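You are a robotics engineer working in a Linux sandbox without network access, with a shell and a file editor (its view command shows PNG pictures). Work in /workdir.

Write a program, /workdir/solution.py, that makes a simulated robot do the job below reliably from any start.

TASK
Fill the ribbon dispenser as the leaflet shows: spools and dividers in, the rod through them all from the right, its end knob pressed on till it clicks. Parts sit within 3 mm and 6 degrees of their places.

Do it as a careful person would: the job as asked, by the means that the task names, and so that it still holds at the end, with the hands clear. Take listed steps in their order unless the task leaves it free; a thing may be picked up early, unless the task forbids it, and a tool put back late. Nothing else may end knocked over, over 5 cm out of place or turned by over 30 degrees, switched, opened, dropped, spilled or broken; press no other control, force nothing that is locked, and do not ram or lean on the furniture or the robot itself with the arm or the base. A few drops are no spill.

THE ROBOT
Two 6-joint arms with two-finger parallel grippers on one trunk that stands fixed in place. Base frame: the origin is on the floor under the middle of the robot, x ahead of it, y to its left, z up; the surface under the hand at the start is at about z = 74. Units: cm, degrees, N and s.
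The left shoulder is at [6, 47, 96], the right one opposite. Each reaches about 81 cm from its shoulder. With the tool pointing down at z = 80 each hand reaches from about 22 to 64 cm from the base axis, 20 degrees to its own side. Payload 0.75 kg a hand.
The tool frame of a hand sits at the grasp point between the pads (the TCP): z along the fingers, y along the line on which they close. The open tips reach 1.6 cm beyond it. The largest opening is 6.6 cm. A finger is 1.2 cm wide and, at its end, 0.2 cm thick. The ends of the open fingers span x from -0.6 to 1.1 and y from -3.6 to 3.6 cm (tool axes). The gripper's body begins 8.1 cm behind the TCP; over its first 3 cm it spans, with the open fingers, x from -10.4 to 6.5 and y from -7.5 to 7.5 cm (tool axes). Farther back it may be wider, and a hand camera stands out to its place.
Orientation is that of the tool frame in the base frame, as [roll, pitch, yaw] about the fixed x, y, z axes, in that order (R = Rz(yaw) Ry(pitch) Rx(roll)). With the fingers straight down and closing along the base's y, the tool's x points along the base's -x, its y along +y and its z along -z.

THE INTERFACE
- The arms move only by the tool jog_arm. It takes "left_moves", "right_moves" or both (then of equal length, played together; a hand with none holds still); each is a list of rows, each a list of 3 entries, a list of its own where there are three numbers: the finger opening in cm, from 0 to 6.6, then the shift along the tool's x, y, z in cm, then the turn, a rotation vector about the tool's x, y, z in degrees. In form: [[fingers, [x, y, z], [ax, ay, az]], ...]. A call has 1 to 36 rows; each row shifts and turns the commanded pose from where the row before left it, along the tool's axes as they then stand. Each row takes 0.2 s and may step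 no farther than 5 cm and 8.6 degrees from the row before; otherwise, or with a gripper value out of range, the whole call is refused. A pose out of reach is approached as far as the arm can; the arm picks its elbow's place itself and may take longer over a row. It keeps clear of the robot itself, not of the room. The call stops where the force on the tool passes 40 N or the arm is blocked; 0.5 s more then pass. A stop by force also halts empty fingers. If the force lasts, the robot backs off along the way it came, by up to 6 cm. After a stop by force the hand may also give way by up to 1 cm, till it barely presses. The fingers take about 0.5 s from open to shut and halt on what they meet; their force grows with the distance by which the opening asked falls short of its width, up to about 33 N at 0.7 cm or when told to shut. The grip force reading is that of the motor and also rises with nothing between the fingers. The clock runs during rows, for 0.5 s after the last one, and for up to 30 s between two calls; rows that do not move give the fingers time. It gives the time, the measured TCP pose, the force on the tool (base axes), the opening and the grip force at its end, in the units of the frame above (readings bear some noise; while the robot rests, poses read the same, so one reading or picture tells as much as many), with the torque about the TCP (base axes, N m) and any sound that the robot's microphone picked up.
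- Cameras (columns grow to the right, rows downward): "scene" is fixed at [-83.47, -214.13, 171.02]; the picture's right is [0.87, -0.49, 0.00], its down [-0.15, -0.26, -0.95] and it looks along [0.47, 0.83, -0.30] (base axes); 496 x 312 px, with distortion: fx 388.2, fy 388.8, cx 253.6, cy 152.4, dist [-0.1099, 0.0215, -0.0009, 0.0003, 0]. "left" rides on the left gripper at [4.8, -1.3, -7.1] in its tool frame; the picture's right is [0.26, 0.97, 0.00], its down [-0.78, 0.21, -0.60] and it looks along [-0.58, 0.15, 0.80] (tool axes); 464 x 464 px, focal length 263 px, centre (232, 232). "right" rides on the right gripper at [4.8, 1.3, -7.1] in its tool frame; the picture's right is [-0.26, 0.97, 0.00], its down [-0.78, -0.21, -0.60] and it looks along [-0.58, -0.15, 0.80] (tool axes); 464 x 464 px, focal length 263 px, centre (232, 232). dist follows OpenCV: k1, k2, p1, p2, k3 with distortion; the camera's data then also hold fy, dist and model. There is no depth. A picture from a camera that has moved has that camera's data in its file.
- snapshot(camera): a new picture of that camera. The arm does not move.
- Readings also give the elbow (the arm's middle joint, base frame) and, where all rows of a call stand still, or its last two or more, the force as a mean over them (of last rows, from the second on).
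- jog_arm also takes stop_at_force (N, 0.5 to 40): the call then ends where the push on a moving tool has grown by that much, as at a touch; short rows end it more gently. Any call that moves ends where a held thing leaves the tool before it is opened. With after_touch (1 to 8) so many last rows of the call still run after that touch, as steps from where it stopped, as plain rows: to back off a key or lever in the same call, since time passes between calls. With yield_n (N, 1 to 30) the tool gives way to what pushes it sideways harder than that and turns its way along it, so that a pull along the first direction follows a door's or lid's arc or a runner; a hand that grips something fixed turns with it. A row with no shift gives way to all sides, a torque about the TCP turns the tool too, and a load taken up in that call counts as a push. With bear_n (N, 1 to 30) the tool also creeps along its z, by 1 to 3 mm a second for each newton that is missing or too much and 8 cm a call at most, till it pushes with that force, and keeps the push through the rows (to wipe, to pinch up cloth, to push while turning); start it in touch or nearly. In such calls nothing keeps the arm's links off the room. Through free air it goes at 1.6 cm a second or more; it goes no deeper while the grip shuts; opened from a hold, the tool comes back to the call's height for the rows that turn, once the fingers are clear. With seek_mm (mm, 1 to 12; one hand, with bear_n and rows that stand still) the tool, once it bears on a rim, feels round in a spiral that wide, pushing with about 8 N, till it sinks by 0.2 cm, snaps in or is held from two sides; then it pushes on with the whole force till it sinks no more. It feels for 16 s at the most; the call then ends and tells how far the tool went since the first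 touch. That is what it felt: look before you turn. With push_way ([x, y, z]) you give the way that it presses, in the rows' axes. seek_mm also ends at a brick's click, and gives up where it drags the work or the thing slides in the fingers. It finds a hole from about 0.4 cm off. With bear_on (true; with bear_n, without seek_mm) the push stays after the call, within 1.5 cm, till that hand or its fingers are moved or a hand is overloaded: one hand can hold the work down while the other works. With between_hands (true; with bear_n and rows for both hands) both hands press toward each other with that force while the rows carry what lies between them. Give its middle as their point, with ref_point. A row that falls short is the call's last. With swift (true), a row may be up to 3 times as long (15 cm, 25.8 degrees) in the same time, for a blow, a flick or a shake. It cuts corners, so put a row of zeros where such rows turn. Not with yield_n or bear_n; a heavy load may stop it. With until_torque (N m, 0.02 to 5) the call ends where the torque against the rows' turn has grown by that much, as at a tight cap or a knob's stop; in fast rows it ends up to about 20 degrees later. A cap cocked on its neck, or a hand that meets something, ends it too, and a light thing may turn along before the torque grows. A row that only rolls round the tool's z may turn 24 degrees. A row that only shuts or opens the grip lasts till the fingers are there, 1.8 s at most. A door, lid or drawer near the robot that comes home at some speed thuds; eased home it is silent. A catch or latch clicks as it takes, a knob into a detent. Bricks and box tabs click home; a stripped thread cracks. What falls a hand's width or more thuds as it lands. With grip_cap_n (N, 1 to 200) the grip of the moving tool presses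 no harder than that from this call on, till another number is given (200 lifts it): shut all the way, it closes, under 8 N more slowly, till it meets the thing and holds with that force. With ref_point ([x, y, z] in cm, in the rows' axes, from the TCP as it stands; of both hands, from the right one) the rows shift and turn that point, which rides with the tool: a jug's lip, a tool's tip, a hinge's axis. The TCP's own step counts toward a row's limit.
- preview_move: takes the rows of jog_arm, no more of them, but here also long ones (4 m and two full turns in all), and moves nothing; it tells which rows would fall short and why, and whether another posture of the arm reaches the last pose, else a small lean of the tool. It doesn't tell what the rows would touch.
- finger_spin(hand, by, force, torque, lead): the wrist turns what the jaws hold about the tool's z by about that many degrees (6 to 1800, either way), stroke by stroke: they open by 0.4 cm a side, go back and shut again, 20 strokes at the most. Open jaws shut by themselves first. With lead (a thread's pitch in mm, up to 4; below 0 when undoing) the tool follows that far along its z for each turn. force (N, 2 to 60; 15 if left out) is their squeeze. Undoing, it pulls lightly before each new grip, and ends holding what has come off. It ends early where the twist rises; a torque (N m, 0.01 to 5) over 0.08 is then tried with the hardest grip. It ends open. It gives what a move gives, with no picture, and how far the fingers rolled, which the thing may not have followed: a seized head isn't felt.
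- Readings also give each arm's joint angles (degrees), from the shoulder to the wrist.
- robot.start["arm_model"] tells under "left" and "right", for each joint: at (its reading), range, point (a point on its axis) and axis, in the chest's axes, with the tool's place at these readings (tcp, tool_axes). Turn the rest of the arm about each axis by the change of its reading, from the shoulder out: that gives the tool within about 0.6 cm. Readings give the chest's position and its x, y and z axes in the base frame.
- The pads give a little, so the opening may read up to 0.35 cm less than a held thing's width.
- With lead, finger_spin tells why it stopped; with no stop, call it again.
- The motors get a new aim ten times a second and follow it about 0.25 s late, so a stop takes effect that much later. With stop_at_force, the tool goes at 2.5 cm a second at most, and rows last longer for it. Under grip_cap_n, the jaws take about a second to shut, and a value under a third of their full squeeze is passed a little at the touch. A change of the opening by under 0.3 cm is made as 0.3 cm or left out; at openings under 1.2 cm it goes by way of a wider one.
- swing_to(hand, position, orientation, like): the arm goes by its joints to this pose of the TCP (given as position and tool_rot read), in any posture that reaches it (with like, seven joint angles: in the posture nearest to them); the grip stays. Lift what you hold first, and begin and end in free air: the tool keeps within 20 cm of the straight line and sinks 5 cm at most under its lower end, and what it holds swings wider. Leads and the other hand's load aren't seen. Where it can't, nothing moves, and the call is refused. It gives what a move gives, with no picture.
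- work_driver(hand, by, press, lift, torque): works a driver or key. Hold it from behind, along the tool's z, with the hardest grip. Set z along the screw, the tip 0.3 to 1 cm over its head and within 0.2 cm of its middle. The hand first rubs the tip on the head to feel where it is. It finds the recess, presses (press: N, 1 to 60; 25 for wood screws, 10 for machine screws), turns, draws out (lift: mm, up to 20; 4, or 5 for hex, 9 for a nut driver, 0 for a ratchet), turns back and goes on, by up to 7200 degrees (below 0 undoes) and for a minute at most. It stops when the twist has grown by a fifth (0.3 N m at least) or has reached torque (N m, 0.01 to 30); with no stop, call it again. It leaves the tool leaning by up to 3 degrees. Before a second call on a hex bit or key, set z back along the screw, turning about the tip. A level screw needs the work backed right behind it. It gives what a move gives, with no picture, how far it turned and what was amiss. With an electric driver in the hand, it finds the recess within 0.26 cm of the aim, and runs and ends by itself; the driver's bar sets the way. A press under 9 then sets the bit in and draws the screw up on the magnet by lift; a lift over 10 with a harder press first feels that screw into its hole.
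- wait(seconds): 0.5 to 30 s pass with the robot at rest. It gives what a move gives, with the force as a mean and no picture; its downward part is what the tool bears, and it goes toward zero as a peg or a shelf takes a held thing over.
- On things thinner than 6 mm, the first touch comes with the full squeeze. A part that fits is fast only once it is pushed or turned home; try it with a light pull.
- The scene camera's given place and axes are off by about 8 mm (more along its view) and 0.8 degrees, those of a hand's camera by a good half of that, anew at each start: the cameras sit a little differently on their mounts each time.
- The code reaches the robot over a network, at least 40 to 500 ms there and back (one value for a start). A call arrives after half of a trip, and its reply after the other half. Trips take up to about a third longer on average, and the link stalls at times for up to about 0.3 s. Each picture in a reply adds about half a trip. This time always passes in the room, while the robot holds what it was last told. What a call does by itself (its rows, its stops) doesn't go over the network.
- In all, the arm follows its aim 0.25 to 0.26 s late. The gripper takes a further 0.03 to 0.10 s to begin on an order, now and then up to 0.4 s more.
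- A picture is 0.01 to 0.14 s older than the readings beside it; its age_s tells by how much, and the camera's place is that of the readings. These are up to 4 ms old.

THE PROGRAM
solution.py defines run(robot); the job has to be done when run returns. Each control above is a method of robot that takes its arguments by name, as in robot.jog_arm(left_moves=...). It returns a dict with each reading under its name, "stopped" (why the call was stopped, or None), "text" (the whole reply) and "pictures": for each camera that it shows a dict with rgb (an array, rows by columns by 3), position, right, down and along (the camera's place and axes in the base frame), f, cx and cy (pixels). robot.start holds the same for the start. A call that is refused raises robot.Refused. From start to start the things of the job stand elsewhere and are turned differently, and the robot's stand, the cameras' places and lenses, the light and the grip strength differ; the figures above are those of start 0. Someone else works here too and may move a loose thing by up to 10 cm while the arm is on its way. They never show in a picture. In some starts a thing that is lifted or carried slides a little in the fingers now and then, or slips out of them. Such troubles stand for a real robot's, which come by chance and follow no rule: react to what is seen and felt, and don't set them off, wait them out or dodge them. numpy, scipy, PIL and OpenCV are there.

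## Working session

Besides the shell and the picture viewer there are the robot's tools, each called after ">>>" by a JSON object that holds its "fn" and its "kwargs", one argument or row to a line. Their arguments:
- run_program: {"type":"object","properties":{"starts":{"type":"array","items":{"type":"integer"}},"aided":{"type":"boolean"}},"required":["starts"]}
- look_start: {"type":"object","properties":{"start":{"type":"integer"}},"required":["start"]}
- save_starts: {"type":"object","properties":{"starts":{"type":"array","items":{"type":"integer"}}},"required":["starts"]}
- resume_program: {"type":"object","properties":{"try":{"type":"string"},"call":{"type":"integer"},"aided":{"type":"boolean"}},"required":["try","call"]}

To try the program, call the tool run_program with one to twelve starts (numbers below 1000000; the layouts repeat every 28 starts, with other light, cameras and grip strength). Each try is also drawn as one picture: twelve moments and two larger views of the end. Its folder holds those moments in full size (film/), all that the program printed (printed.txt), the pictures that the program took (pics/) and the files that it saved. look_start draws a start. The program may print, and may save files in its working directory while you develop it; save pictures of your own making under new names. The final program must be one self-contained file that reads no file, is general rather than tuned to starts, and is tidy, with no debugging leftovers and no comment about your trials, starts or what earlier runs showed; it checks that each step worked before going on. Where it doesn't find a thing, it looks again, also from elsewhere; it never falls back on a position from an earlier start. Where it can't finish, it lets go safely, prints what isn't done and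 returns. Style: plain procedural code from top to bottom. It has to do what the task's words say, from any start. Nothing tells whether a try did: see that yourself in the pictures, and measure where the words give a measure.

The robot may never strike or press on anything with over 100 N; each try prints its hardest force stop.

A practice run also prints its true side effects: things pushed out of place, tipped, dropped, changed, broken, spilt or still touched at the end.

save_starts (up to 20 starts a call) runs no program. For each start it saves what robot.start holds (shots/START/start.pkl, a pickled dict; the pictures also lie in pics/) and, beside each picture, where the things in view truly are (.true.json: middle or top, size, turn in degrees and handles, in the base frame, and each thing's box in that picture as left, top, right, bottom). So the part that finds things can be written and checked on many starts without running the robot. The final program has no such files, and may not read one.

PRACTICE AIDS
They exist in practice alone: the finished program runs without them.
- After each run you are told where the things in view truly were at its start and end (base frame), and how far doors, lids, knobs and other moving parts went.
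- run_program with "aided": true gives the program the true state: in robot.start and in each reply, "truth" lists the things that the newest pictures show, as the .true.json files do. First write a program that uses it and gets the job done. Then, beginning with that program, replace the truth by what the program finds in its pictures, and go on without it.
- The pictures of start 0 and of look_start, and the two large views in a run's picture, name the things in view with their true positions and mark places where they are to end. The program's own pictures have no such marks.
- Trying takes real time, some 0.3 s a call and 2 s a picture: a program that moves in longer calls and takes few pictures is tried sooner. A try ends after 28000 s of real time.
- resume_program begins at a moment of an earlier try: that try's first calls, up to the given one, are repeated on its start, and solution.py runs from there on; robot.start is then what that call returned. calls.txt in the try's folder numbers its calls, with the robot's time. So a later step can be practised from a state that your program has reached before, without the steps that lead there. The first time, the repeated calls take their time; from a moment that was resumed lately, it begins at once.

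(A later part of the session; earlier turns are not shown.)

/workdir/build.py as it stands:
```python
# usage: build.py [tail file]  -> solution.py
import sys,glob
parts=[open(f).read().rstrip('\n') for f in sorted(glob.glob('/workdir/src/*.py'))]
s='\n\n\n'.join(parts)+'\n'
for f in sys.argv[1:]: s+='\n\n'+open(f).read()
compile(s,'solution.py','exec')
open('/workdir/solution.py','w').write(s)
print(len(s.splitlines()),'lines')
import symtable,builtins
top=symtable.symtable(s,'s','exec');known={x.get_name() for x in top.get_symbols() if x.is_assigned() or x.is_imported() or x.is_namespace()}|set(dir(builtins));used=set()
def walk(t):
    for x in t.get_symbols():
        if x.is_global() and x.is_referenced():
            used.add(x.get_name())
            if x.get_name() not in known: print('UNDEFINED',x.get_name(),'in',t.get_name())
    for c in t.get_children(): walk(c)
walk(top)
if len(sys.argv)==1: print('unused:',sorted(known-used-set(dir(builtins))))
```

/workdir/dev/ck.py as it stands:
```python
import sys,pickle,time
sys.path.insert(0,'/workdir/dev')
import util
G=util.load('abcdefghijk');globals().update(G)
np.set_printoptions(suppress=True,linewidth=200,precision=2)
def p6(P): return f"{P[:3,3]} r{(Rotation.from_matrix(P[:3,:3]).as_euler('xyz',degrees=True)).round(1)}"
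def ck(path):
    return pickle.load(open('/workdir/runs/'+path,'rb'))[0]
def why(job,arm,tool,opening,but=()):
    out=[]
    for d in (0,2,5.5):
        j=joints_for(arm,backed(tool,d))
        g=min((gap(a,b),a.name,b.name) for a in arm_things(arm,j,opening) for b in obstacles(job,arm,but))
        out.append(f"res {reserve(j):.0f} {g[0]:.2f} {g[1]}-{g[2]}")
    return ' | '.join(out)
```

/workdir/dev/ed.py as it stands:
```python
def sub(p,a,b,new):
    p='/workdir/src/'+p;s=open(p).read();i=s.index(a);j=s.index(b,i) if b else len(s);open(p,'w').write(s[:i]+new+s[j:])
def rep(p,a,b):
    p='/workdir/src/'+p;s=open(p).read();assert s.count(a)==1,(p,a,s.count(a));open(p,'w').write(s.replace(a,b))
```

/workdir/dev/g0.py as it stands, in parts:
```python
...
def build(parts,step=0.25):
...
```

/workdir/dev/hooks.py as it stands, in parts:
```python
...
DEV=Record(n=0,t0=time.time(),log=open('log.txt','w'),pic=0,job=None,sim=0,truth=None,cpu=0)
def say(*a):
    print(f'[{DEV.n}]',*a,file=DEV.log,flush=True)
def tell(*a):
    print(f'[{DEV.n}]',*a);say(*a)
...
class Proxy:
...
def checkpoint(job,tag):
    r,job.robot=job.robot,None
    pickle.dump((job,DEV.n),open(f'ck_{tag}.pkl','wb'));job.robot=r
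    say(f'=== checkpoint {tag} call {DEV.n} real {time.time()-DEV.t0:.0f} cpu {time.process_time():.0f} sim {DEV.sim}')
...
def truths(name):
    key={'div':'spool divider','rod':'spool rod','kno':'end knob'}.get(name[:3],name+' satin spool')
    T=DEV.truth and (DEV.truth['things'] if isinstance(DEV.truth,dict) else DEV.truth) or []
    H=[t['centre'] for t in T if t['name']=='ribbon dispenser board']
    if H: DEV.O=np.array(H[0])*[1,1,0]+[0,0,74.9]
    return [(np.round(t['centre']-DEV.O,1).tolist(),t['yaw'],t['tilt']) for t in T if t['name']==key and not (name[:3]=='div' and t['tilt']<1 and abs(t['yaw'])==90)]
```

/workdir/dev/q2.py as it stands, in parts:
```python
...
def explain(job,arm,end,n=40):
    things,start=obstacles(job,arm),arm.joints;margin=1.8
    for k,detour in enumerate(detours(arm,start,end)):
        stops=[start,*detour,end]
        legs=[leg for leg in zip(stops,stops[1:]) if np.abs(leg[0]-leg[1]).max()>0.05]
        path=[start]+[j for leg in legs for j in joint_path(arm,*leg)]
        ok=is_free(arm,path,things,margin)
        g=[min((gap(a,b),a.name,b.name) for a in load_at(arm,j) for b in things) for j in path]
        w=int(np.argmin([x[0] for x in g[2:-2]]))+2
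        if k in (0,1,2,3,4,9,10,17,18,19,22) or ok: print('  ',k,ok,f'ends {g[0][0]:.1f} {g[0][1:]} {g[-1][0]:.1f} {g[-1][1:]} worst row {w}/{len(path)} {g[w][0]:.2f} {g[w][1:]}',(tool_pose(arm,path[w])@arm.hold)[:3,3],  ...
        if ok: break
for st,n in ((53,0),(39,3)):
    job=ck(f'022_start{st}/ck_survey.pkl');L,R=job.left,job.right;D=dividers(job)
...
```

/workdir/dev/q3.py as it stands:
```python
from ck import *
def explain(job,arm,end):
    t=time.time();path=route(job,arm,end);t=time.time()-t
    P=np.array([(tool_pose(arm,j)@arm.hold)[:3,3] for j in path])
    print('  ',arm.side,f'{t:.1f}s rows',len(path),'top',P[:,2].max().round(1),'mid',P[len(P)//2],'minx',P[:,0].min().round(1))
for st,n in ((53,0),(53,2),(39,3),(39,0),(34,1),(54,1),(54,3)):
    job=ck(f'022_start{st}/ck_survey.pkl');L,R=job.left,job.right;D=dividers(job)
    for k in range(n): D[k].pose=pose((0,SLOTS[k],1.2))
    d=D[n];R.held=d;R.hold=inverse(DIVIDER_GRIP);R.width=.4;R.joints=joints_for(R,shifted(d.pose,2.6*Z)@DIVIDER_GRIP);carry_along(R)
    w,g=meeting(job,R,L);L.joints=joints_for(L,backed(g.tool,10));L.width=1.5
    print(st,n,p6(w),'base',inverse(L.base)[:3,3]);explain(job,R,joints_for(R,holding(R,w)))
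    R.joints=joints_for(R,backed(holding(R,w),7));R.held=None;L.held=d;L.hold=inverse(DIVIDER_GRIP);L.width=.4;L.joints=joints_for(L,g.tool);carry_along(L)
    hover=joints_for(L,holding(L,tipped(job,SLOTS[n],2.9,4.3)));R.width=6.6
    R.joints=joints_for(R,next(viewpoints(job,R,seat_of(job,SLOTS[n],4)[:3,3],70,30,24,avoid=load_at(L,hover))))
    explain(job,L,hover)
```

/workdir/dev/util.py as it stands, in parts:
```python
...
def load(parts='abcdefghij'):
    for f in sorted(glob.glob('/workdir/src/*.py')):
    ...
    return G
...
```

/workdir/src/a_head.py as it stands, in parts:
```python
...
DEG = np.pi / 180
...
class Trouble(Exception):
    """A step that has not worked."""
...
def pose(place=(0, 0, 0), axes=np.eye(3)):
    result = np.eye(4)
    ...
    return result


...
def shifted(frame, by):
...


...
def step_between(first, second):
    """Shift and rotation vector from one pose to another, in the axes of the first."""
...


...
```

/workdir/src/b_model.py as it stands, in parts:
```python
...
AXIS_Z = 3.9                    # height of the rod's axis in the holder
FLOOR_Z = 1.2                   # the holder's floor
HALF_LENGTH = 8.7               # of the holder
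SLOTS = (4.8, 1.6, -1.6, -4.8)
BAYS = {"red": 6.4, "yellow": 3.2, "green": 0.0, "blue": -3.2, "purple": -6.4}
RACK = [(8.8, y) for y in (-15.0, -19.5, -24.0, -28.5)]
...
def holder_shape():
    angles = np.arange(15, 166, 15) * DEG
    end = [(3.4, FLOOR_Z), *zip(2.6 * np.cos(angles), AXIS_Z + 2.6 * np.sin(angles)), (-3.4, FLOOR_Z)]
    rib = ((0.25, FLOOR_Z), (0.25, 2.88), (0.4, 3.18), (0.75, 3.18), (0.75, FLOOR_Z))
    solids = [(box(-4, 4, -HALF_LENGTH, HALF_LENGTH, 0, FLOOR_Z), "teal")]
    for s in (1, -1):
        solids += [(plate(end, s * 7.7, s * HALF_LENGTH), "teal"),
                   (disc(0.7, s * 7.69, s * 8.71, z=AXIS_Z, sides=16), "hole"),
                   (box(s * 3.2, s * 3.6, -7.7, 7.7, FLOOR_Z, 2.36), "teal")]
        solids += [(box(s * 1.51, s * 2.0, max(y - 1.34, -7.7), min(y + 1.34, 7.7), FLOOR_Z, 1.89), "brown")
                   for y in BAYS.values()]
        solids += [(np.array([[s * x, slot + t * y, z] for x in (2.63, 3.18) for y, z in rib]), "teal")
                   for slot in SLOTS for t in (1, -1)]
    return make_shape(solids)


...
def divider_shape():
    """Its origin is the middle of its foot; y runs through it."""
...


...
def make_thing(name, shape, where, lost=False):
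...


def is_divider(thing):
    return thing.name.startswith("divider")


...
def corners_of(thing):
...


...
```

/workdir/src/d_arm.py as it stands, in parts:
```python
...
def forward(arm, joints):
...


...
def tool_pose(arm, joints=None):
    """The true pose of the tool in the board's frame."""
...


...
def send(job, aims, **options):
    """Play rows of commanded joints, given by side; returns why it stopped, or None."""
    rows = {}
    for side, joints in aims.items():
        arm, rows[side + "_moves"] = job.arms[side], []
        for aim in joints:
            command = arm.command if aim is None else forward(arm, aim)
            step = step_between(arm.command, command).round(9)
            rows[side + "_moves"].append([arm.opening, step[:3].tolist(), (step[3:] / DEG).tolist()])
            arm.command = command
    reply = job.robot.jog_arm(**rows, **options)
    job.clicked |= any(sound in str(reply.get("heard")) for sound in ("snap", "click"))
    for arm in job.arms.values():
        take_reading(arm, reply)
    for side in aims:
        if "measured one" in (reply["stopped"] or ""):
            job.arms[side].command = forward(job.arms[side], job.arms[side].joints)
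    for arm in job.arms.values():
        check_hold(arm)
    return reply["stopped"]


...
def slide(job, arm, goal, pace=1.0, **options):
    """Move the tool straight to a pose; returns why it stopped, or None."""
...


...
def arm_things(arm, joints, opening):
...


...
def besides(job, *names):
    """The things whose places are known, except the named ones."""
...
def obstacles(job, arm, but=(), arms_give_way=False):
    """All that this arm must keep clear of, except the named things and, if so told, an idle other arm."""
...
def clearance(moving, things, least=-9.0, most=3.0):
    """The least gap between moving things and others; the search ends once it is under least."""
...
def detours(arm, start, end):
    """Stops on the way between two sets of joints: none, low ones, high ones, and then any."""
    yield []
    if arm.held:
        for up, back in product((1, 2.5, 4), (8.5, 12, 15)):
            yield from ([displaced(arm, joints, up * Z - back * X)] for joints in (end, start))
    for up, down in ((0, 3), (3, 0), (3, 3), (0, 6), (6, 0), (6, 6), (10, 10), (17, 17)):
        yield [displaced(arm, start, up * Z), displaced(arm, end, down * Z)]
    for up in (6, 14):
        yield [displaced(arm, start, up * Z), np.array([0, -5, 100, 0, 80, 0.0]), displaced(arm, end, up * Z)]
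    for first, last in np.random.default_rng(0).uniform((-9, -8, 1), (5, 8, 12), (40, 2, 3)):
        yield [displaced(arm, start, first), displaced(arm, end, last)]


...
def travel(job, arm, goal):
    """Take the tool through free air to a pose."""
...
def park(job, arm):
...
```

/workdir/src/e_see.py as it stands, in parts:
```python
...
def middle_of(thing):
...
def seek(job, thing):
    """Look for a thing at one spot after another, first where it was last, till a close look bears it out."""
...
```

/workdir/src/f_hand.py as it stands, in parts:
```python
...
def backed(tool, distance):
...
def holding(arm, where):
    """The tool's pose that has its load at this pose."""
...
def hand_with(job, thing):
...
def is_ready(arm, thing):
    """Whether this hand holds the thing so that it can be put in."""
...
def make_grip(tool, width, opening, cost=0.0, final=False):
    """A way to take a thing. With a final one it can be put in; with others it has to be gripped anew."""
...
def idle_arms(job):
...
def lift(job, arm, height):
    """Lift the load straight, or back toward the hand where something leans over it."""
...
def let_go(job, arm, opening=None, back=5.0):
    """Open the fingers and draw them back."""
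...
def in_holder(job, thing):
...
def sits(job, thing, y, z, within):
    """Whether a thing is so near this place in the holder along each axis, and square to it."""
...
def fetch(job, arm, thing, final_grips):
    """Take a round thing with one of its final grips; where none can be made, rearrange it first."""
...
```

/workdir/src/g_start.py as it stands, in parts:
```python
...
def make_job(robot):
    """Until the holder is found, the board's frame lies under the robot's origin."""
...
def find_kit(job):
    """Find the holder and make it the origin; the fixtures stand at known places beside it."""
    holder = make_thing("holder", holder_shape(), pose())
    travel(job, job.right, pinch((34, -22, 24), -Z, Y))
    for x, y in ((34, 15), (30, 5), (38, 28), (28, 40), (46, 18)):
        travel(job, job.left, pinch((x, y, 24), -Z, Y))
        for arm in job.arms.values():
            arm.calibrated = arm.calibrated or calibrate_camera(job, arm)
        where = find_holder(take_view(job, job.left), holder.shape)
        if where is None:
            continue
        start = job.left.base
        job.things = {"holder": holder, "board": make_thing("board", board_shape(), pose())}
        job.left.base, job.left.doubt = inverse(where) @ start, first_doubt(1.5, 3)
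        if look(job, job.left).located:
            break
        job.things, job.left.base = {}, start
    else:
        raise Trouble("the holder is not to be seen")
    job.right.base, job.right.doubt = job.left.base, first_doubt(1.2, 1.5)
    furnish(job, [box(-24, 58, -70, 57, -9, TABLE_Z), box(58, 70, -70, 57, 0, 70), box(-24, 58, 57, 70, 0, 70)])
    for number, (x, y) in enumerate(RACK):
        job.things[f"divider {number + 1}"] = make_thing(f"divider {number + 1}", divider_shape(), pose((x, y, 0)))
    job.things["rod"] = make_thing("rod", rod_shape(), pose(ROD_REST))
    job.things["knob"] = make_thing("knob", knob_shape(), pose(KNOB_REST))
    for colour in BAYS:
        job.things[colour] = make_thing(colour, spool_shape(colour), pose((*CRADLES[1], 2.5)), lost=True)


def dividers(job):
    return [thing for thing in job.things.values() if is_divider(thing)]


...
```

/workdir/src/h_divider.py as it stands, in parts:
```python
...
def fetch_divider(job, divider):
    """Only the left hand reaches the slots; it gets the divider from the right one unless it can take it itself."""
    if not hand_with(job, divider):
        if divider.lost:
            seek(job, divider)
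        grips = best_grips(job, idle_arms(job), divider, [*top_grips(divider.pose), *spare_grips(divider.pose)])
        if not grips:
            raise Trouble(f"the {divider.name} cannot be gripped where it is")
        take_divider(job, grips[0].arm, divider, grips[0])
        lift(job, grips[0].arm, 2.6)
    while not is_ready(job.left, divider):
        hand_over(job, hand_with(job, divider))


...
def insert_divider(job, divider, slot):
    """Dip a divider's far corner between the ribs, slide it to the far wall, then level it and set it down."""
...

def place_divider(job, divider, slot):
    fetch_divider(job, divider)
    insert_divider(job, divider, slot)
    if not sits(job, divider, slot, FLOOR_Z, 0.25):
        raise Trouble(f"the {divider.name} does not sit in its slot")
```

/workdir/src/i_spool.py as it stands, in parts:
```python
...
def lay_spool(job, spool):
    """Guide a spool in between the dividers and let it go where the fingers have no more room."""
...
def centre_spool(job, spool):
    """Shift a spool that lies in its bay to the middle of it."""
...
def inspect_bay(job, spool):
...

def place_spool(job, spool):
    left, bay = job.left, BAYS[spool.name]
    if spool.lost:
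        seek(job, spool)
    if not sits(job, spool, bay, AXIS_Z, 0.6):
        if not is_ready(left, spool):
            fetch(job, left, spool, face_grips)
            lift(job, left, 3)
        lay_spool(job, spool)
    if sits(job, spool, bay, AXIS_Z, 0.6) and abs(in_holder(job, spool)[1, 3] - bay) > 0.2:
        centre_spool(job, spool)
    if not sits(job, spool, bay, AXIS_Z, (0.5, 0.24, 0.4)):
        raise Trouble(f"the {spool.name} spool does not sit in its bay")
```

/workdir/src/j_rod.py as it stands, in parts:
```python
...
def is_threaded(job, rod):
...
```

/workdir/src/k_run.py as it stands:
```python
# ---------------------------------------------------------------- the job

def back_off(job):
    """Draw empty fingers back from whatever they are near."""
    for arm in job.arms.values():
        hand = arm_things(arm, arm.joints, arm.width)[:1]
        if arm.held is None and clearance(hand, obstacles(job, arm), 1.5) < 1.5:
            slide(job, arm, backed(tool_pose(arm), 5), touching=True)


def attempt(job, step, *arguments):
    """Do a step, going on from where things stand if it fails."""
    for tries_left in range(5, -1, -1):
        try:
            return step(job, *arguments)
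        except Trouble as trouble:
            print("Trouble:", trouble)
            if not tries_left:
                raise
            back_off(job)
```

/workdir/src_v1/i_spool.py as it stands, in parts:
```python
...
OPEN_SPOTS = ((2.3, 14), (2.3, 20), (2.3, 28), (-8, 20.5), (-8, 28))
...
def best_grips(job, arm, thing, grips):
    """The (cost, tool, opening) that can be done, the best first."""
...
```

```bash
cd /workdir/dev; grep -n "SLOTS\|is_divider\|dividers(job)" ../src/*.py | cut -c1-170; cat > /tmp/e1.py <<'E'
import sys; sys.path.insert(0,'/workdir/dev')
from ed import *
rep('b_model.py','SLOTS = (4.8, 1.6, -1.6, -4.8)','SLOTS = {"divider 1": 4.8, "divider 2": 1.6, "divider 3": -1.6, "divider 4": -4.8}')
rep('b_model.py','for slot in SLOTS for','for slot in SLOTS.values() for')
rep('b_model.py','return thing.name.startswith("divider")','return thing.name in SLOTS')
sub('g_start.py','    for number, (x, y) in enumerate(RACK)','    job.things["rod"]','''    for name, (x, y) in zip(SLOTS, RACK):
        job.things[name] = make_thing(name, divider_shape(), pose((x, y, 0)))
''')
rep('g_start.py','return [thing for thing in job.things.values() if is_divider(thing)]','return [job.things[name] for name in SLOTS]')
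sub('h_divider.py','def place_divider',None,'''def place_divider(job, divider):
    slot = SLOTS[divider.name]
    if divider.lost:
        seek(job, divider)
    if hand_with(job, divider) or not sits(job, divider, slot, FLOOR_Z, 0.25):
        fetch_divider(job, divider)
        insert_divider(job, divider, slot)
    if not sits(job, divider, slot, FLOOR_Z, 0.25):
        raise Trouble(f"the {divider.name} does not sit in its slot")
''')
rep('h_divider.py','''        if divider.lost:
            seek(job, divider)
        grips =''','''        grips =''')
rep('h_divider.py','''        if not grips:
''','''        if not grips:
            divider.lost = True
''')
sub('i_spool.py','def place_spool',None,'''def adjust_spool(job, spool, within):
    """Centre a spool that lies farther than that from the middle of its bay."""
    bay = BAYS[spool.name]
    if sits(job, spool, bay, AXIS_Z, 0.6) and abs(in_holder(job, spool)[1, 3] - bay) > within:
        centre_spool(job, spool)
    if not sits(job, spool, bay, AXIS_Z, (0.4, 0.25, 0.4)):
        raise Trouble(f"the {spool.name} spool does not sit in its bay")


def place_spool(job, spool):
    if not job.right.held:
        park(job, job.right)
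    if spool.lost:
        seek(job, spool)
    if not sits(job, spool, BAYS[spool.name], AXIS_Z, 0.6):
        if not is_ready(job.left, spool):
            fetch(job, job.left, spool, face_grips)
            lift(job, job.left, 3)
        lay_spool(job, spool)
    adjust_spool(job, spool, 0.2)


def review_spool(job, spool):
    """The rod may have dragged a spool along."""
    inspect_bay(job, spool)
    adjust_spool(job, spool, 0.25)
''')
sub('d_arm.py','    rows = {}\n','    job.clicked |=','''    rows, commands = {}, {}
    for side, joints in aims.items():
        arm, rows[side + "_moves"] = job.arms[side], []
        commands[side] = arm.command
        for aim in joints:
            command = commands[side] if aim is None else forward(arm, aim)
            step = step_between(commands[side], command).round(9)
            rows[side + "_moves"].append([arm.opening, step[:3].tolist(), (step[3:] / DEG).tolist()])
            commands[side] = command
    try:
        reply = job.robot.jog_arm(**rows, **options)
    except job.robot.Refused as refusal:
        raise Trouble(f"a move was refused: {refusal}") from refusal
''')
sub('d_arm.py','    for side in aims:\n        if "measured','    for arm in job.arms.values():\n        check_hold','''    for side, command in commands.items():
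        arm = job.arms[side]
        arm.command = forward(arm, arm.joints) if "measured one" in (reply["stopped"] or "") else command
''')
open('/workdir/src/k_run.py','w').write('''# ---------------------------------------------------------------- the job

def back_off(job):
    """Draw empty fingers back from whatever they are near."""
    for arm in idle_arms(job):
        hand = arm_things(arm, arm.joints, arm.width)[:1]
        if clearance(hand, obstacles(job, arm), 1.5) < 1.5:
            slide(job, arm, backed(tool_pose(arm), 5), touching=True)


def attempt(job, step, *arguments, tries=8):
    """Do a step, going on from where things stand if it fails; tells if it is done."""
    for number in range(tries):
        try:
            if number:
                back_off(job)
            step(job, *arguments)
            return True
        except Trouble as trouble:
            print("Trouble:", trouble)
    return False


def put_down(job, arm):
    """Lower the load onto a free spot of the board and let it go; the rod stays where it is threaded."""
    thing = arm.held
    if thing is not job.things["rod"] or not is_threaded(job, thing):
        foot = np.r_[middle_of(thing)[:2], corners_of(thing)[:, 2].min()]
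        places = [shifted(thing.pose, (x, y, 0.1) - foot) for x, y in (foot[:2], *OPEN_SPOTS)]
        others = besides(job, thing.name, "board")
        grips = [make_grip(holding(arm, where), 0, arm.width) for where in places
                 if clearance([make_thing("", thing.shape, where)], others, 0.5) > 0.5]
        for grip in best_grips(job, [arm], thing, grips):
            travel(job, arm, shifted(grip.tool, 3 * Z))
        slide(job, arm, shifted(tool_pose(arm), -corners_of(thing)[:, 2].min() * Z), stop_at_force=10)
    let_go(job, arm)


def clear_away(job, arm):
    if arm.held:
        put_down(job, arm)
    if job.things:
        park(job, arm)


def run(robot):
    job = make_job(robot)
    steps = [(place_divider, name, f"putting in {name}") for name in SLOTS]
    steps += [(place_spool, name, f"putting in the {name} spool") for name in BAYS]
    steps += [(insert_rod, "rod", "threading the rod"), (press_knob, "knob", "pressing the knob on")]
    steps += [(review_spool, name, f"the last check of the {name} spool") for name in BAYS]
    if attempt(job, find_kit, tries=2) and attempt(job, survey, tries=3):
        while steps and attempt(job, steps[0][0], job.things[steps[0][1]]):
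            del steps[0]
    for arm in sorted(job.arms.values(), key=lambda arm: arm.held is not None):
        attempt(job, clear_away, arm, tries=3)
    print("Not done: " + "; ".join(what for _, _, what in steps) if steps else "The dispenser is filled.")
''')
E
python3 /tmp/e1.py; cd ..; python3 build.py
cat > dev/att.py <<'E'
def attempt(job, step, *arguments, tries=8):
    th=arguments[0] if arguments and hasattr(arguments[0],'pose') else None
    for number in range(tries):
        try:
            if number: back_off(job)
            elif th is not None: before(job,step,th)
            step(job, *arguments)
            checkpoint(job,step.__name__[:6]+(th.name.replace('divider ','') if th else ''))
            if step is survey: truths('rod')
            return True
        except Trouble as trouble:
            checkpoint(job,f't{DEV.n}')
            tell("Trouble:", trouble, p6(th.pose) if isinstance(trouble,Dropped) and th else '')
            if str(trouble).endswith('not to be seen'): break
    return False
def before(job,step,th): pass
def seed(robot): return np.random.default_rng(int(abs(robot.start['left_position'][0])*1000+abs(robot.start['right_position'][1])*100000))
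_run=run
def run(robot):
    DEV.rng=seed(robot)
    try: _run(Proxy(robot))
    except Exception: tell(traceback.format_exc()[-900:])
    say('END')
E
python3 - <<'E'
import re
p='/workdir/dev/ck.py';s=open(p).read()
s=s.replace("    return pickle.load(open('/workdir/runs/'+path,'rb'))[0]","    job=pickle.load(open('/workdir/runs/'+path,'rb'))[0];job.deck=job.room[0]\n    return job");open(p,'w').write(s)
p='/workdir/dev/q3.py';s=open(p).read()
s=s.replace("SLOTS[","list(SLOTS.values())[");open(p,'w').write(s)
E
cd dev; python3 q3.py
```

```text
../src/b_model.py:8:SLOTS = (4.8, 1.6, -1.6, -4.8)
../src/b_model.py:90:                   for slot in SLOTS for t in (1, -1)]
../src/b_model.py:171:def is_divider(thing):
../src/e_see.py:282:    return apply(thing.pose, DIVIDER_MIDDLE * is_divider(thing))
../src/e_see.py:300:    if is_divider(thing):
../src/f_hand.py:119:    shut_on(job, arm, thing, grip, inverse(on_thing)[1, 3] if is_divider(thing) else 0.0)
../src/f_hand.py:170:    if is_divider(thing) and best_guess(job, thing, views, spun, spread((1, 0.1, 1), (1.5, 10, 1.5))):
../src/g_start.py:49:def dividers(job):
../src/g_start.py:50:    return [thing for thing in job.things.values() if is_divider(thing)]
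../src/g_start.py:80:    for divider in dividers(job):
../src/i_spool.py:29:    faces = [7.7, -7.7] + [apply(into @ thing.pose, 4 * Z)[1] + side for thing in dividers(job) for side in (0.2, -0.2)]
../src/i_spool.py:50:    for thing in dividers(job):
2051 lines
unused: ['run']
53 0 [-8.5 -2.   2.3] r[ 0.  0. 90.] base [36.64 14.61 74.73]
   right 0.5s rows 33 top 6.6 mid [ -8.28 -11.41   4.83] minx -9.5
   left 0.3s rows 32 top 7.2 mid [-12.3    5.75   5.61] minx -13.5
53 2 [-8.5 -2.   2.3] r[ 0.  0. 90.] base [36.64 14.61 74.73]
   right 0.7s rows 35 top 12.6 mid [ -2.03 -13.13  12.18] minx -8.6
   left 0.3s rows 34 top 7.2 mid [-12.39   1.43   5.63] minx -13.4
39 3 [-8.5 -2.   2.3] r[ 0.  0. 90.] base [46.86  4.32 74.89]
   right 0.8s rows 35 top 12.6 mid [ -1.6  -16.04  11.93] minx -8.5
   left 0.4s rows 33 top 7.2 mid [-11.23  -1.92   5.44] minx -11.5
39 0 [-8.5 -2.   2.3] r[ 0.  0. 90.] base [46.86  4.32 74.89]
   right 0.7s rows 34 top 12.6 mid [-2.34 -9.06 11.8 ] minx -8.5
   left 0.4s rows 29 top 7.2 mid [-10.98   4.41   5.56] minx -11.4
34 1 [-8.5 -2.   2.3] r[ 0.  0. 90.] base [36.64  8.64 74.85]
   right 0.7s rows 37 top 12.6 mid [ -2.01 -11.13  12.44] minx -8.6
   left 0.3s rows 34 top 7.2 mid [-12.06   2.32   6.1 ] minx -12.6
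54 1 [-8.5 -2.   2.3] r[ 0.  0. 90.] base [36.78  3.54 74.9 ]
   right 0.8s rows 35 top 12.6 mid [ -2.16 -11.51  11.96] minx -8.6
   left 0.3s rows 35 top 7.2 mid [-12.14   1.91   6.03] minx -12.4
54 3 [-8.5 -2.   2.3] r[ 0.  0. 90.] base [36.78  3.54 74.9 ]
   right 0.7s rows 35 top 12.6 mid [ -1.78 -15.72  11.97] minx -8.6
   left 0.3s rows 37 top 7.2 mid [-12.24  -2.03   6.  ] minx -12.4
```

```bash
cd /workdir/dev; sed -i 's/SLOTS\[/list(SLOTS.values())[/g; s/if k in (0,1,2,3,4,9,10,17,18,19,22) or ok/if k<19 or ok/; s/((53,0),(39,3))/((39,0),)/' q2.py; python3 q2.py | cut -c1-170
```

```text
right
   0 False ends 1.2 ('load', 'board') 2.3 ('load', 'board') worst row 13/23 -0.60 ('load', 'holder') [-3.75 -8.96  1.75] top 2.6
   1 False ends 1.2 ('load', 'board') 2.3 ('load', 'board') worst row 10/29 -0.49 ('load', 'holder') [ -5.35 -10.85   2.22] top 3.3
   2 False ends 1.2 ('load', 'board') 2.3 ('load', 'board') worst row 16/30 -0.09 ('load', 'holder') [ -5.84 -11.84   2.41] top 3.6
   3 False ends 1.2 ('load', 'board') 2.3 ('load', 'board') worst row 9/31 -0.02 ('load', 'holder') [ -5.   -11.64   2.11] top 3.3
   4 False ends 1.2 ('load', 'board') 2.3 ('load', 'board') worst row 17/31 0.38 ('load', 'rod') [ -8.02 -11.99   2.45] top 3.6
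   5 False ends 1.2 ('load', 'board') 2.3 ('load', 'board') worst row 9/32 0.04 ('load', 'board') [ -6.39 -11.51   2.1 ] top 3.3
   6 False ends 1.2 ('load', 'board') 2.3 ('load', 'board') worst row 18/32 -0.37 ('load', 'rod') [ -9.91 -12.1    2.5 ] top 3.6
   7 False ends 1.2 ('load', 'board') 2.3 ('load', 'board') worst row 10/29 -0.50 ('load', 'holder') [ -5.21 -10.84   2.91] top 4.8
   8 False ends 1.2 ('load', 'board') 2.3 ('load', 'board') worst row 16/29 0.13 ('load', 'holder') [ -6.04 -11.42   3.23] top 5.1
   9 False ends 1.2 ('load', 'board') 2.3 ('load', 'board') worst row 9/30 -0.24 ('load', 'holder') [ -5.49 -11.38   2.72] top 4.8
   10 False ends 1.2 ('load', 'board') 2.3 ('load', 'board') worst row 17/31 0.96 ('load', 'board') [ -8.02 -11.88   3.29] top 5.1
   11 False ends 1.2 ('load', 'board') 2.3 ('load', 'board') worst row 9/32 0.18 ('load', 'holder') [ -6.22 -11.48   2.69] top 4.8
   12 False ends 1.2 ('load', 'board') 2.3 ('load', 'board') worst row 18/32 0.30 ('load', 'rod') [ -9.91 -12.     3.33] top 5.1
   13 False ends 1.2 ('load', 'board') 2.3 ('load', 'board') worst row 10/29 -0.38 ('load', 'holder') [ -5.07 -10.82   3.61] top 6.3
   14 False ends 1.2 ('load', 'board') 2.3 ('load', 'board') worst row 16/29 0.41 ('load', 'holder') [ -6.04 -11.32   4.03] top 6.6
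   15 False ends 1.2 ('load', 'board') 2.3 ('load', 'board') worst row 9/30 -0.11 ('load', 'holder') [ -5.33 -11.35   3.35] top 6.3
   16 False ends 1.2 ('load', 'board') 2.3 ('load', 'board') worst row 24/31 1.56 ('load', 'rod') [-9.3  -6.24  2.77] top 6.6
   17 False ends 1.2 ('load', 'board') 2.3 ('load', 'board') worst row 8/31 0.37 ('load', 'holder') [ -4.87 -11.8    3.25] top 6.3
   18 False ends 1.2 ('load', 'board') 2.3 ('load', 'board') worst row 18/32 1.06 ('load', 'rod') [ -9.91 -11.9    4.16] top 6.6
   25 True ends 1.2 ('load', 'board') 2.3 ('load', 'board') worst row 2/35 3.00 ('forearm', 'blue') [  9.04 -14.99   4.82] top 12.6
left
   0 False ends 2.3 ('load', 'board') 1.1 ('load', 'holder') worst row 14/24 -0.19 ('load', 'holder') [-5.48  4.    3.58] top 4.7
   1 False ends 2.3 ('load', 'board') 1.1 ('load', 'holder') worst row 27/30 1.48 ('load', 'holder') [-1.93  4.63  4.93] top 5.7
   2 False ends 2.3 ('load', 'board') 1.1 ('load', 'holder') worst row 24/31 0.14 ('load', 'holder') [-5.65  4.59  4.05] top 4.7
   3 False ends 2.3 ('load', 'board') 1.1 ('load', 'holder') worst row 28/32 1.44 ('load', 'holder') [-4.49  4.81  5.08] top 5.7
   4 False ends 2.3 ('load', 'board') 1.1 ('load', 'holder') worst row 27/33 0.14 ('load', 'holder') [-4.96  4.56  4.3 ] top 4.7
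   5 False ends 2.3 ('load', 'board') 1.1 ('load', 'holder') worst row 29/33 1.36 ('load', 'holder') [-4.64  4.8   5.01] top 5.7
   6 False ends 2.3 ('load', 'board') 1.1 ('load', 'holder') worst row 29/35 -0.03 ('load', 'holder') [-5.35  4.6   4.26] top 4.7
   7 True ends 2.3 ('load', 'board') 1.1 ('load', 'holder') worst row 27/30 1.64 ('load', 'holder') [-1.91  4.62  5.25] top 7.2
```

```bash
cd /workdir/dev; sed -i 's/^MEETING_SPOTS = .*/MEETING_SPOTS = ((-8.5, -2, 8), (-8, -9, 8.5), (-8.5, -2, 12), (-6, -10, 12))/; s/lift(job, grips\[0\].arm, 2.6)/lift(job, grips[0].arm, 3.5)/' ../src/h_divider.py; sed -i 's/for up, back in product((1, 2.5, 4), (8.5, 12, 15)):/for up, back in product((1, 2.5, 4), (7, 11, 15)):/' ../src/d_arm.py; sed -i 's/2.6\*Z/3.5*Z/' q3.py q2.py; python3 q3.py
```

```text
53 0 [-8.5 -2.   4.4] r[ 0.  0. 90.] base [36.64 14.61 74.73]
   right 0.5s rows 34 top 6.0 mid [-10.14 -11.48   5.25] minx -10.6
   left 0.3s rows 30 top 7.2 mid [-10.83   5.72   6.12] minx -12.3
53 2 [-8.5 -2.   4.4] r[ 0.  0. 90.] base [36.64 14.61 74.73]
   right 0.3s rows 29 top 6.0 mid [ -4.67 -16.79   5.09] minx -8.5
   left 0.3s rows 32 top 7.2 mid [-10.97   1.25   6.2 ] minx -12.3
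39 3 [-8.5 -2.   4.4] r[ 0.  0. 90.] base [46.86  4.32 74.89]
   right 0.3s rows 29 top 6.0 mid [ -3.51 -20.97   4.87] minx -8.6
   left 0.3s rows 32 top 7.2 mid [-9.93 -2.15  6.24] minx -10.6
39 0 [-8.5 -2.   4.4] r[ 0.  0. 90.] base [46.86  4.32 74.89]
   right 0.6s rows 31 top 7.5 mid [ -9.1  -12.74   6.05] minx -10.2
   left 0.3s rows 29 top 7.2 mid [-9.77  4.3   6.2 ] minx -10.5
34 1 [-8.5 -2.   4.4] r[ 0.  0. 90.] base [36.64  8.64 74.85]
   right 0.3s rows 33 top 6.0 mid [ -7.4  -14.3    5.57] minx -9.0
   left 0.3s rows 33 top 7.2 mid [-10.95   2.24   6.59] minx -11.6
54 1 [-8.5 -2.   4.4] r[ 0.  0. 90.] base [36.78  3.54 74.9 ]
   right 0.5s rows 32 top 7.5 mid [ -7.92 -14.91   5.87] minx -9.6
   left 0.3s rows 34 top 7.2 mid [-10.68   1.78   6.82] minx -11.4
54 3 [-8.5 -2.   4.4] r[ 0.  0. 90.] base [36.78  3.54 74.9 ]
   right 0.4s rows 29 top 8.4 mid [ -9.44 -12.     6.46] minx -15.5
   left 0.3s rows 36 top 7.2 mid [-10.86  -2.27   6.79] minx -11.4
```

```bash
cd /workdir; python3 build.py dev/hooks.py dev/att.py
```

```text
2177 lines
```

>>> {"fn": "run_program", "kwargs": {
  "starts": [38,39,41,46,81,69,74,60]
}}

```text
start 38: the program ran to its end; ended at 779 s after 378 calls; force stops 0; side effects: none; picture: runs/023_start38/film.png
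truly, at the start (base frame, cm): red satin spool middle [44.2, 32.8, 77.6], turned -90.0 degrees; yellow satin spool middle [33.7, 40.8, 77.6], turned -90.0 degrees; green satin spool middle [49.1, 27.0, 77.4], turned 142.0 degrees; blue satin spool middle [53.6, 33.3, 75.1], turned -65.0 degrees; purple satin spool middle [33.7, 32.8, 77.6], turned -90.0 degrees; spool divider middle [45.5, -6.2, 78.8], turned -90.0 degrees; spool divider middle [45.5, -10.7, 78.8], turned -90.0 degrees; spool divider middle [45.5, -15.2, 78.8], turned -90.0 degrees; spool divider middle [45.5, -19.7, 78.8], turned -90.0 degrees; spool rod middle [27.6, -12.8, 76.9], turned -180.0 degrees; end knob middle [29.7, 24.3, 76.3], turned -90.0 degrees; ribbon holder middle [36.7, 8.8, 78.1], turned -90.0 degrees; ribbon dispenser board middle [36.7, 8.8, 75.5], turned -90.0 degrees; leaflet middle [67.2, 22.2, 87.3], turned -100.0 degrees
truly, at the end (base frame, cm): red satin spool middle [36.8, 15.3, 78.8], turned -90.0 degrees; yellow satin spool middle [36.8, 12.2, 78.8], turned -90.0 degrees; green satin spool middle [36.8, 9.0, 78.8], turned 90.0 degrees; blue satin spool middle [36.8, 5.8, 78.8], turned -90.0 degrees; purple satin spool middle [36.8, 2.8, 78.8], turned -90.0 degrees; spool divider middle [36.8, 13.8, 80.0], turned 90.0 degrees; spool divider middle [36.8, 10.6, 80.0], turned 90.0 degrees; spool divider middle [36.8, 7.4, 80.0], turned 90.0 degrees; spool divider middle [36.8, 4.3, 80.0], turned 90.0 degrees; spool rod middle [36.8, 8.7, 78.7], turned -180.0 degrees; ribbon holder middle [36.8, 9.0, 78.1], turned -90.0 degrees; ribbon dispenser board middle [36.7, 8.9, 75.5], turned -90.0 degrees; leaflet middle [67.2, 22.2, 87.3], turned -100.0 degrees
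The dispenser is filled.

start 39: the program ran to its end; ended at 683 s after 375 calls; force stops 0; side effects: none; picture: runs/023_start39/film.png
truly, at the start (base frame, cm): red satin spool middle [57.5, 31.5, 77.4], turned 123.0 degrees; yellow satin spool middle [42.9, 39.5, 77.4], turned 71.0 degrees; green satin spool middle [55.1, 15.2, 77.4], turned 80.0 degrees; blue satin spool middle [75.7, 38.6, 76.5], turned -87.0 degrees; purple satin spool middle [49.2, 26.0, 77.4], turned -90.0 degrees; spool divider middle [55.5, -11.2, 78.8], turned -90.0 degrees; spool divider middle [55.5, -15.7, 78.8], turned -90.0 degrees; spool divider middle [55.5, -20.2, 78.8], turned -90.0 degrees; spool divider middle [55.5, -24.7, 78.8], turned -90.0 degrees; spool rod middle [37.6, -17.8, 76.9], turned -180.0 degrees; end knob middle [39.7, 19.3, 76.3], turned -57.0 degrees; ribbon holder middle [46.7, 3.8, 78.1], turned -90.0 degrees; ribbon dispenser board middle [46.7, 3.8, 75.5], turned -90.0 degrees; leaflet middle [78.4, 14.5, 87.3], turned -93.0 degrees
truly, at the end (base frame, cm): red satin spool middle [46.9, 10.3, 78.8], turned 90.0 degrees; yellow satin spool middle [46.9, 7.1, 78.8], turned 90.0 degrees; green satin spool middle [46.9, 4.0, 78.8], turned 90.0 degrees; blue satin spool middle [46.9, 0.7, 78.8], turned 90.0 degrees; purple satin spool middle [46.9, -2.5, 78.8], turned -90.0 degrees; spool divider middle [46.9, 8.7, 80.0], turned 90.0 degrees; spool divider middle [46.9, 5.6, 80.0], turned 90.0 degrees; spool divider middle [46.9, 2.4, 80.0], turned 90.0 degrees; spool divider middle [46.9, -0.8, 80.0], turned 90.0 degrees; spool rod middle [46.8, 3.6, 78.7], turned 180.0 degrees; end knob middle [46.8, 13.7, 78.7],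 turned 180.0 degrees; ribbon holder middle [46.9, 3.9, 78.1], turned -90.0 degrees; ribbon dispenser board middle [46.8, 3.8, 75.5], turned -90.0 degrees; leaflet middle [78.4, 14.5, 87.3], turned -93.0 degrees
The dispenser is filled.

start 41: the program ran to its end; ended at 766 s after 398 calls; force stops 0; side effects: none; picture: runs/023_start41/film.png
truly, at the start (base frame, cm): red satin spool middle [64.7, 24.1, 76.5], turned 94.0 degrees; yellow satin spool middle [38.8, 32.2, 77.4], turned 161.0 degrees; green satin spool middle [54.1, 9.7, 77.4], turned -150.0 degrees; blue satin spool middle [42.4, 31.4, 77.4], turned 104.0 degrees; purple satin spool middle [44.3, 27.3, 77.4], turned 29.0 degrees; spool divider middle [50.5, -11.2, 78.8], turned -90.0 degrees; spool divider middle [50.5, -15.7, 78.8], turned -90.0 degrees; spool divider middle [50.5, -20.2, 78.8], turned -90.0 degrees; spool divider middle [50.5, -24.7, 78.8], turned -90.0 degrees; spool rod middle [32.6, -17.8, 76.9], turned -180.0 degrees; end knob middle [34.7, 19.3, 76.3], turned -133.0 degrees; ribbon holder middle [41.7, 3.8, 78.1], turned -90.0 degrees; ribbon dispenser board middle [41.7, 3.8, 75.5], turned -90.0 degrees
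truly, at the end (base frame, cm): red satin spool middle [41.9, 10.3, 78.8], turned 90.0 degrees; yellow satin spool middle [41.9, 7.3, 78.8], turned 90.0 degrees; green satin spool middle [41.9, 4.1, 78.8], turned -90.0 degrees; blue satin spool middle [41.9, 0.8, 78.8], turned 90.0 degrees; purple satin spool middle [41.9, -2.3, 78.8], turned -90.0 degrees; spool divider middle [41.9, 8.8, 80.0], turned 90.0 degrees; spool divider middle [41.9, 5.6, 80.0], turned 90.0 degrees; spool divider middle [41.9, 2.4, 80.0], turned 90.0 degrees; spool divider middle [41.9, -0.8, 80.0], turned 90.0 degrees; spool rod middle [41.8, 3.7, 78.7], turned -180.0 degrees; ribbon holder middle [41.9, 4.0, 78.1], turned -90.0 degrees; ribbon dispenser board middle [41.8, 3.9, 75.5], turned -90.0 degrees
[273] Trouble: the blue is not where it was 
The dispenser is filled.

start 46: the program ran to its end; ended at 949 s after 414 calls; force stops 0; side effects: none; picture: runs/023_start46/film.png
truly, at the start (base frame, cm): red satin spool middle [58.3, 25.1, 77.4], turned -23.0 degrees; yellow satin spool middle [44.8, 31.5, 77.4], turned -85.0 degrees; green satin spool middle [58.1, 11.5, 77.4], turned -107.0 degrees; blue satin spool middle [64.3, 32.3, 76.5], turned -64.0 degrees; purple satin spool middle [43.7, 27.8, 77.6], turned -90.0 degrees; spool divider middle [55.5, -11.2, 78.8], turned -90.0 degrees; spool divider middle [55.5, -15.7, 78.8], turned -90.0 degrees; spool divider middle [55.5, -20.2, 78.8], turned -90.0 degrees; spool divider middle [55.5, -24.7, 78.8], turned -90.0 degrees; spool rod middle [37.6, -17.8, 76.9], turned -180.0 degrees; end knob middle [39.7, 19.3, 76.3], turned -90.0 degrees; ribbon holder middle [46.7, 3.8, 78.1], turned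 -90.0 degrees; ribbon dispenser board middle [46.7, 3.8, 75.5], turned -90.0 degrees
truly, at the end (base frame, cm): red satin spool middle [46.8, 10.2, 78.8], turned -90.0 degrees; yellow satin spool middle [46.8, 7.0, 78.8], turned -90.0 degrees; green satin spool middle [46.8, 3.8, 78.8], turned -90.0 degrees; blue satin spool middle [46.8, 0.6, 78.8], turned -90.0 degrees; purple satin spool middle [46.8, -2.4, 78.8], turned -90.0 degrees; spool divider middle [46.9, 8.7, 80.0], turned 90.0 degrees; spool divider middle [46.9, 5.5, 80.0], turned 90.0 degrees; spool divider middle [46.8, 2.3, 80.0], turned 90.0 degrees; spool divider middle [46.9, -0.9, 80.0], turned 90.0 degrees; spool rod middle [46.8, 3.6, 78.7], turned 180.0 degrees; end knob middle [46.8, 13.7, 78.7], turned 180.0 degrees; ribbon holder middle [46.8, 3.9, 78.1], turned -90.0 degrees; ribbon dispenser board middle [46.7, 3.8, 75.5], turned -90.0 degrees
[106] Trouble: the divider 3 slipped out of the right hand [-14.58  -2.26   6.24] r[-0.4  0.8 89.7]
[275] Trouble: something is in the way of the left hand 
[281] Trouble: the green is not where it was 
The dispenser is filled.

start 81: the program ran to its end; ended at 795 s after 413 calls; force stops 0; side effects: none; picture: runs/023_start81/film.png
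truly, at the start (base frame, cm): red satin spool middle [65.1, 30.5, 76.5], turned -103.0 degrees; yellow satin spool middle [32.3, 55.4, 75.1], turned -81.0 degrees; green satin spool middle [44.2, 29.8, 77.6], turned -90.0 degrees; blue satin spool middle [47.6, 47.9, 77.4], turned 5.0 degrees; purple satin spool middle [37.1, 31.7, 77.4], turned 151.0 degrees; spool divider middle [45.5, -1.2, 78.8], turned -90.0 degrees; spool divider middle [45.5, -5.7, 78.8], turned -90.0 degrees; spool divider middle [45.5, -10.2, 78.8], turned -90.0 degrees; spool divider middle [45.5, -14.7, 78.8], turned -90.0 degrees; spool rod middle [27.6, -7.8, 76.9], turned -180.0 degrees; end knob middle [29.7, 29.3, 76.3], turned -33.0 degrees; ribbon holder middle [36.7, 13.8, 78.1], turned -90.0 degrees; ribbon dispenser board middle [36.7, 13.8, 75.5], turned -90.0 degrees; leaflet middle [65.6, 6.6, 87.3], turned -92.0 degrees
truly, at the end (base frame, cm): red satin spool middle [36.8, 20.2, 78.8], turned -90.0 degrees; yellow satin spool middle [36.8, 17.0, 78.8], turned 90.0 degrees; green satin spool middle [36.8, 14.1, 78.8], turned -90.0 degrees; blue satin spool middle [36.8, 10.8, 78.8], turned -90.0 degrees; purple satin spool middle [36.8, 7.7, 78.8], turned 90.0 degrees; spool divider middle [36.8, 18.8, 80.0], turned 90.0 degrees; spool divider middle [36.8, 15.6, 80.0], turned 90.0 degrees; spool divider middle [36.8, 12.4, 80.0], turned 90.0 degrees; spool divider middle [36.8, 9.2, 80.0], turned 90.0 degrees; spool rod middle [36.8, 13.7, 78.7], turned -180.0 degrees; end knob middle [36.8, 23.8, 78.7], turned 180.0 degrees; ribbon holder middle [36.8, 14.0, 78.1], turned -90.0 degrees; ribbon dispenser board middle [36.7, 13.9, 75.5], turned -90.0 degrees; leaflet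 middle [65.6, 6.6, 87.3], turned -92.0 degrees
The dispenser is filled.

start 69: the program ran to its end; ended at 723 s after 394 calls; force stops 0; side effects: none; picture: runs/023_start69/film.png
truly, at the start (base frame, cm): red satin spool middle [64.8, 24.1, 76.5], turned 94.0 degrees; yellow satin spool middle [38.8, 32.2, 77.4], turned 161.0 degrees; green satin spool middle [54.1, 9.7, 77.4], turned -150.0 degrees; blue satin spool middle [42.4, 31.4, 77.4], turned 104.0 degrees; purple satin spool middle [44.3, 27.3, 77.4], turned 29.0 degrees; spool divider middle [50.5, -11.2, 78.8], turned -90.0 degrees; spool divider middle [50.5, -15.7, 78.8], turned -90.0 degrees; spool divider middle [50.5, -20.2, 78.8], turned -90.0 degrees; spool divider middle [50.5, -24.7, 78.8], turned -90.0 degrees; spool rod middle [32.6, -17.8, 76.9], turned 180.0 degrees; end knob middle [34.7, 19.3, 76.3], turned -133.0 degrees; ribbon holder middle [41.7, 3.8, 78.1], turned -90.0 degrees; ribbon dispenser board middle [41.7, 3.8, 75.5], turned -90.0 degrees
truly, at the end (base frame, cm): red satin spool middle [41.8, 10.3, 78.8], turned 90.0 degrees; yellow satin spool middle [41.8, 7.2, 78.8], turned 90.0 degrees; green satin spool middle [41.8, 3.9, 78.8], turned -90.0 degrees; blue satin spool middle [41.8, 0.6, 78.8], turned 90.0 degrees; purple satin spool middle [41.8, -2.5, 78.8], turned -90.0 degrees; spool divider middle [41.8, 8.8, 80.0], turned 90.0 degrees; spool divider middle [41.8, 5.5, 80.0], turned 90.0 degrees; spool divider middle [41.8, 2.3, 80.0], turned 90.0 degrees; spool divider middle [41.8, -0.9, 80.0], turned 90.0 degrees; spool rod middle [41.8, 3.6, 78.7], turned -180.0 degrees; end knob middle [41.7, 13.7, 78.7], turned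 0.0 degrees; ribbon holder middle [41.8, 3.9, 78.1], turned -90.0 degrees; ribbon dispenser board middle [41.7, 3.8, 75.5], turned -90.0 degrees
The dispenser is filled.

start 74: the program ran to its end; ended at 754 s after 405 calls; force stops 0; side effects: none; picture: runs/023_start74/film.png
truly, at the start (base frame, cm): red satin spool middle [58.3, 25.1, 77.4], turned -23.0 degrees; yellow satin spool middle [44.8, 31.5, 77.4], turned -85.0 degrees; green satin spool middle [58.1, 11.5, 77.4], turned -107.0 degrees; blue satin spool middle [64.3, 32.3, 76.5], turned -64.0 degrees; purple satin spool middle [43.7, 27.8, 77.6], turned -90.0 degrees; spool divider middle [55.5, -11.2, 78.8], turned -90.0 degrees; spool divider middle [55.5, -15.7, 78.8], turned -90.0 degrees; spool divider middle [55.5, -20.2, 78.8], turned -90.0 degrees; spool divider middle [55.5, -24.7, 78.8], turned -90.0 degrees; spool rod middle [37.6, -17.8, 76.9], turned -180.0 degrees; end knob middle [39.7, 19.3, 76.3], turned -90.0 degrees; ribbon holder middle [46.7, 3.8, 78.1], turned -90.0 degrees; ribbon dispenser board middle [46.7, 3.8, 75.5], turned -90.0 degrees
truly, at the end (base frame, cm): red satin spool middle [47.1, 11.0, 78.8], turned -90.0 degrees; yellow satin spool middle [47.1, 7.5, 78.8], turned -90.0 degrees; green satin spool middle [47.1, 4.5, 78.8], turned -90.0 degrees; blue satin spool middle [47.1, 1.4, 78.8], turned -90.0 degrees; purple satin spool middle [47.1, -1.9, 78.8], turned -90.0 degrees; spool divider middle [47.0, 9.2, 80.0], turned 90.0 degrees; spool divider middle [47.1, 6.0, 80.0], turned 90.0 degrees; spool divider middle [47.1, 2.8, 80.0], turned 90.0 degrees; spool divider middle [47.1, -0.3, 80.0], turned 90.0 degrees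; spool rod middle [47.1, 4.1, 78.7], turned -180.0 degrees; end knob middle [47.1, 14.2, 78.7], turned 0.0 degrees; ribbon holder middle [47.1, 4.4, 78.1], turned -90.0 degrees; ribbon dispenser board middle [47.1, 4.3, 75.5], turned -90.0 degrees
[345] Trouble: the rod jams 
The dispenser is filled.

start 60: the program ran to its end; ended at 738 s after 383 calls; force stops 0; side effects: none; picture: runs/023_start60/film.png
truly, at the start (base frame, cm): red satin spool middle [71.0, 27.0, 76.5], turned 74.0 degrees; yellow satin spool middle [38.7, 40.8, 77.6], turned -90.0 degrees; green satin spool middle [53.3, 17.7, 77.4], turned 72.0 degrees; blue satin spool middle [49.3, 35.7, 77.4], turned -91.0 degrees; purple satin spool middle [43.6, 30.3, 77.4], turned -161.0 degrees; spool divider middle [50.5, -6.2, 78.8], turned -90.0 degrees; spool divider middle [50.5, -10.7, 78.8], turned -90.0 degrees; spool divider middle [50.5, -15.2, 78.8], turned -90.0 degrees; spool divider middle [50.5, -19.7, 78.8], turned -90.0 degrees; spool rod middle [32.6, -12.8, 76.9], turned -180.0 degrees; end knob middle [34.7, 24.3, 76.3], turned -90.0 degrees; ribbon holder middle [41.7, 8.8, 78.1], turned -90.0 degrees; ribbon dispenser board middle [41.7, 8.8, 75.5], turned -90.0 degrees; leaflet middle [76.4, 7.1, 87.3], turned -109.0 degrees
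truly, at the end (base frame, cm): red satin spool middle [41.8, 15.3, 78.8], turned 90.0 degrees; yellow satin spool middle [41.8, 12.2, 78.8], turned -90.0 degrees; green satin spool middle [41.8, 8.9, 78.8], turned 90.0 degrees; blue satin spool middle [41.8, 5.6, 78.8], turned -90.0 degrees; purple satin spool middle [41.8, 2.5, 78.8], turned 90.0 degrees; spool divider middle [41.8, 13.7, 80.0], turned 90.0 degrees; spool divider middle [41.8, 10.5, 80.0], turned 90.0 degrees; spool divider middle [41.8, 7.3, 80.0], turned 90.0 degrees; spool divider middle [41.8, 4.1, 80.0], turned 90.0 degrees; spool rod middle [41.8, 8.6, 78.7], turned -180.0 degrees; end knob middle [41.8, 18.7, 78.7], turned 179.0 degrees; ribbon holder middle [41.8, 8.9, 78.1], turned -90.0 degrees; ribbon dispenser board middle [41.7, 8.8, 75.5], turned -90.0 degrees
[192] Trouble: the red is not where it was 
The dispenser is filled.
```

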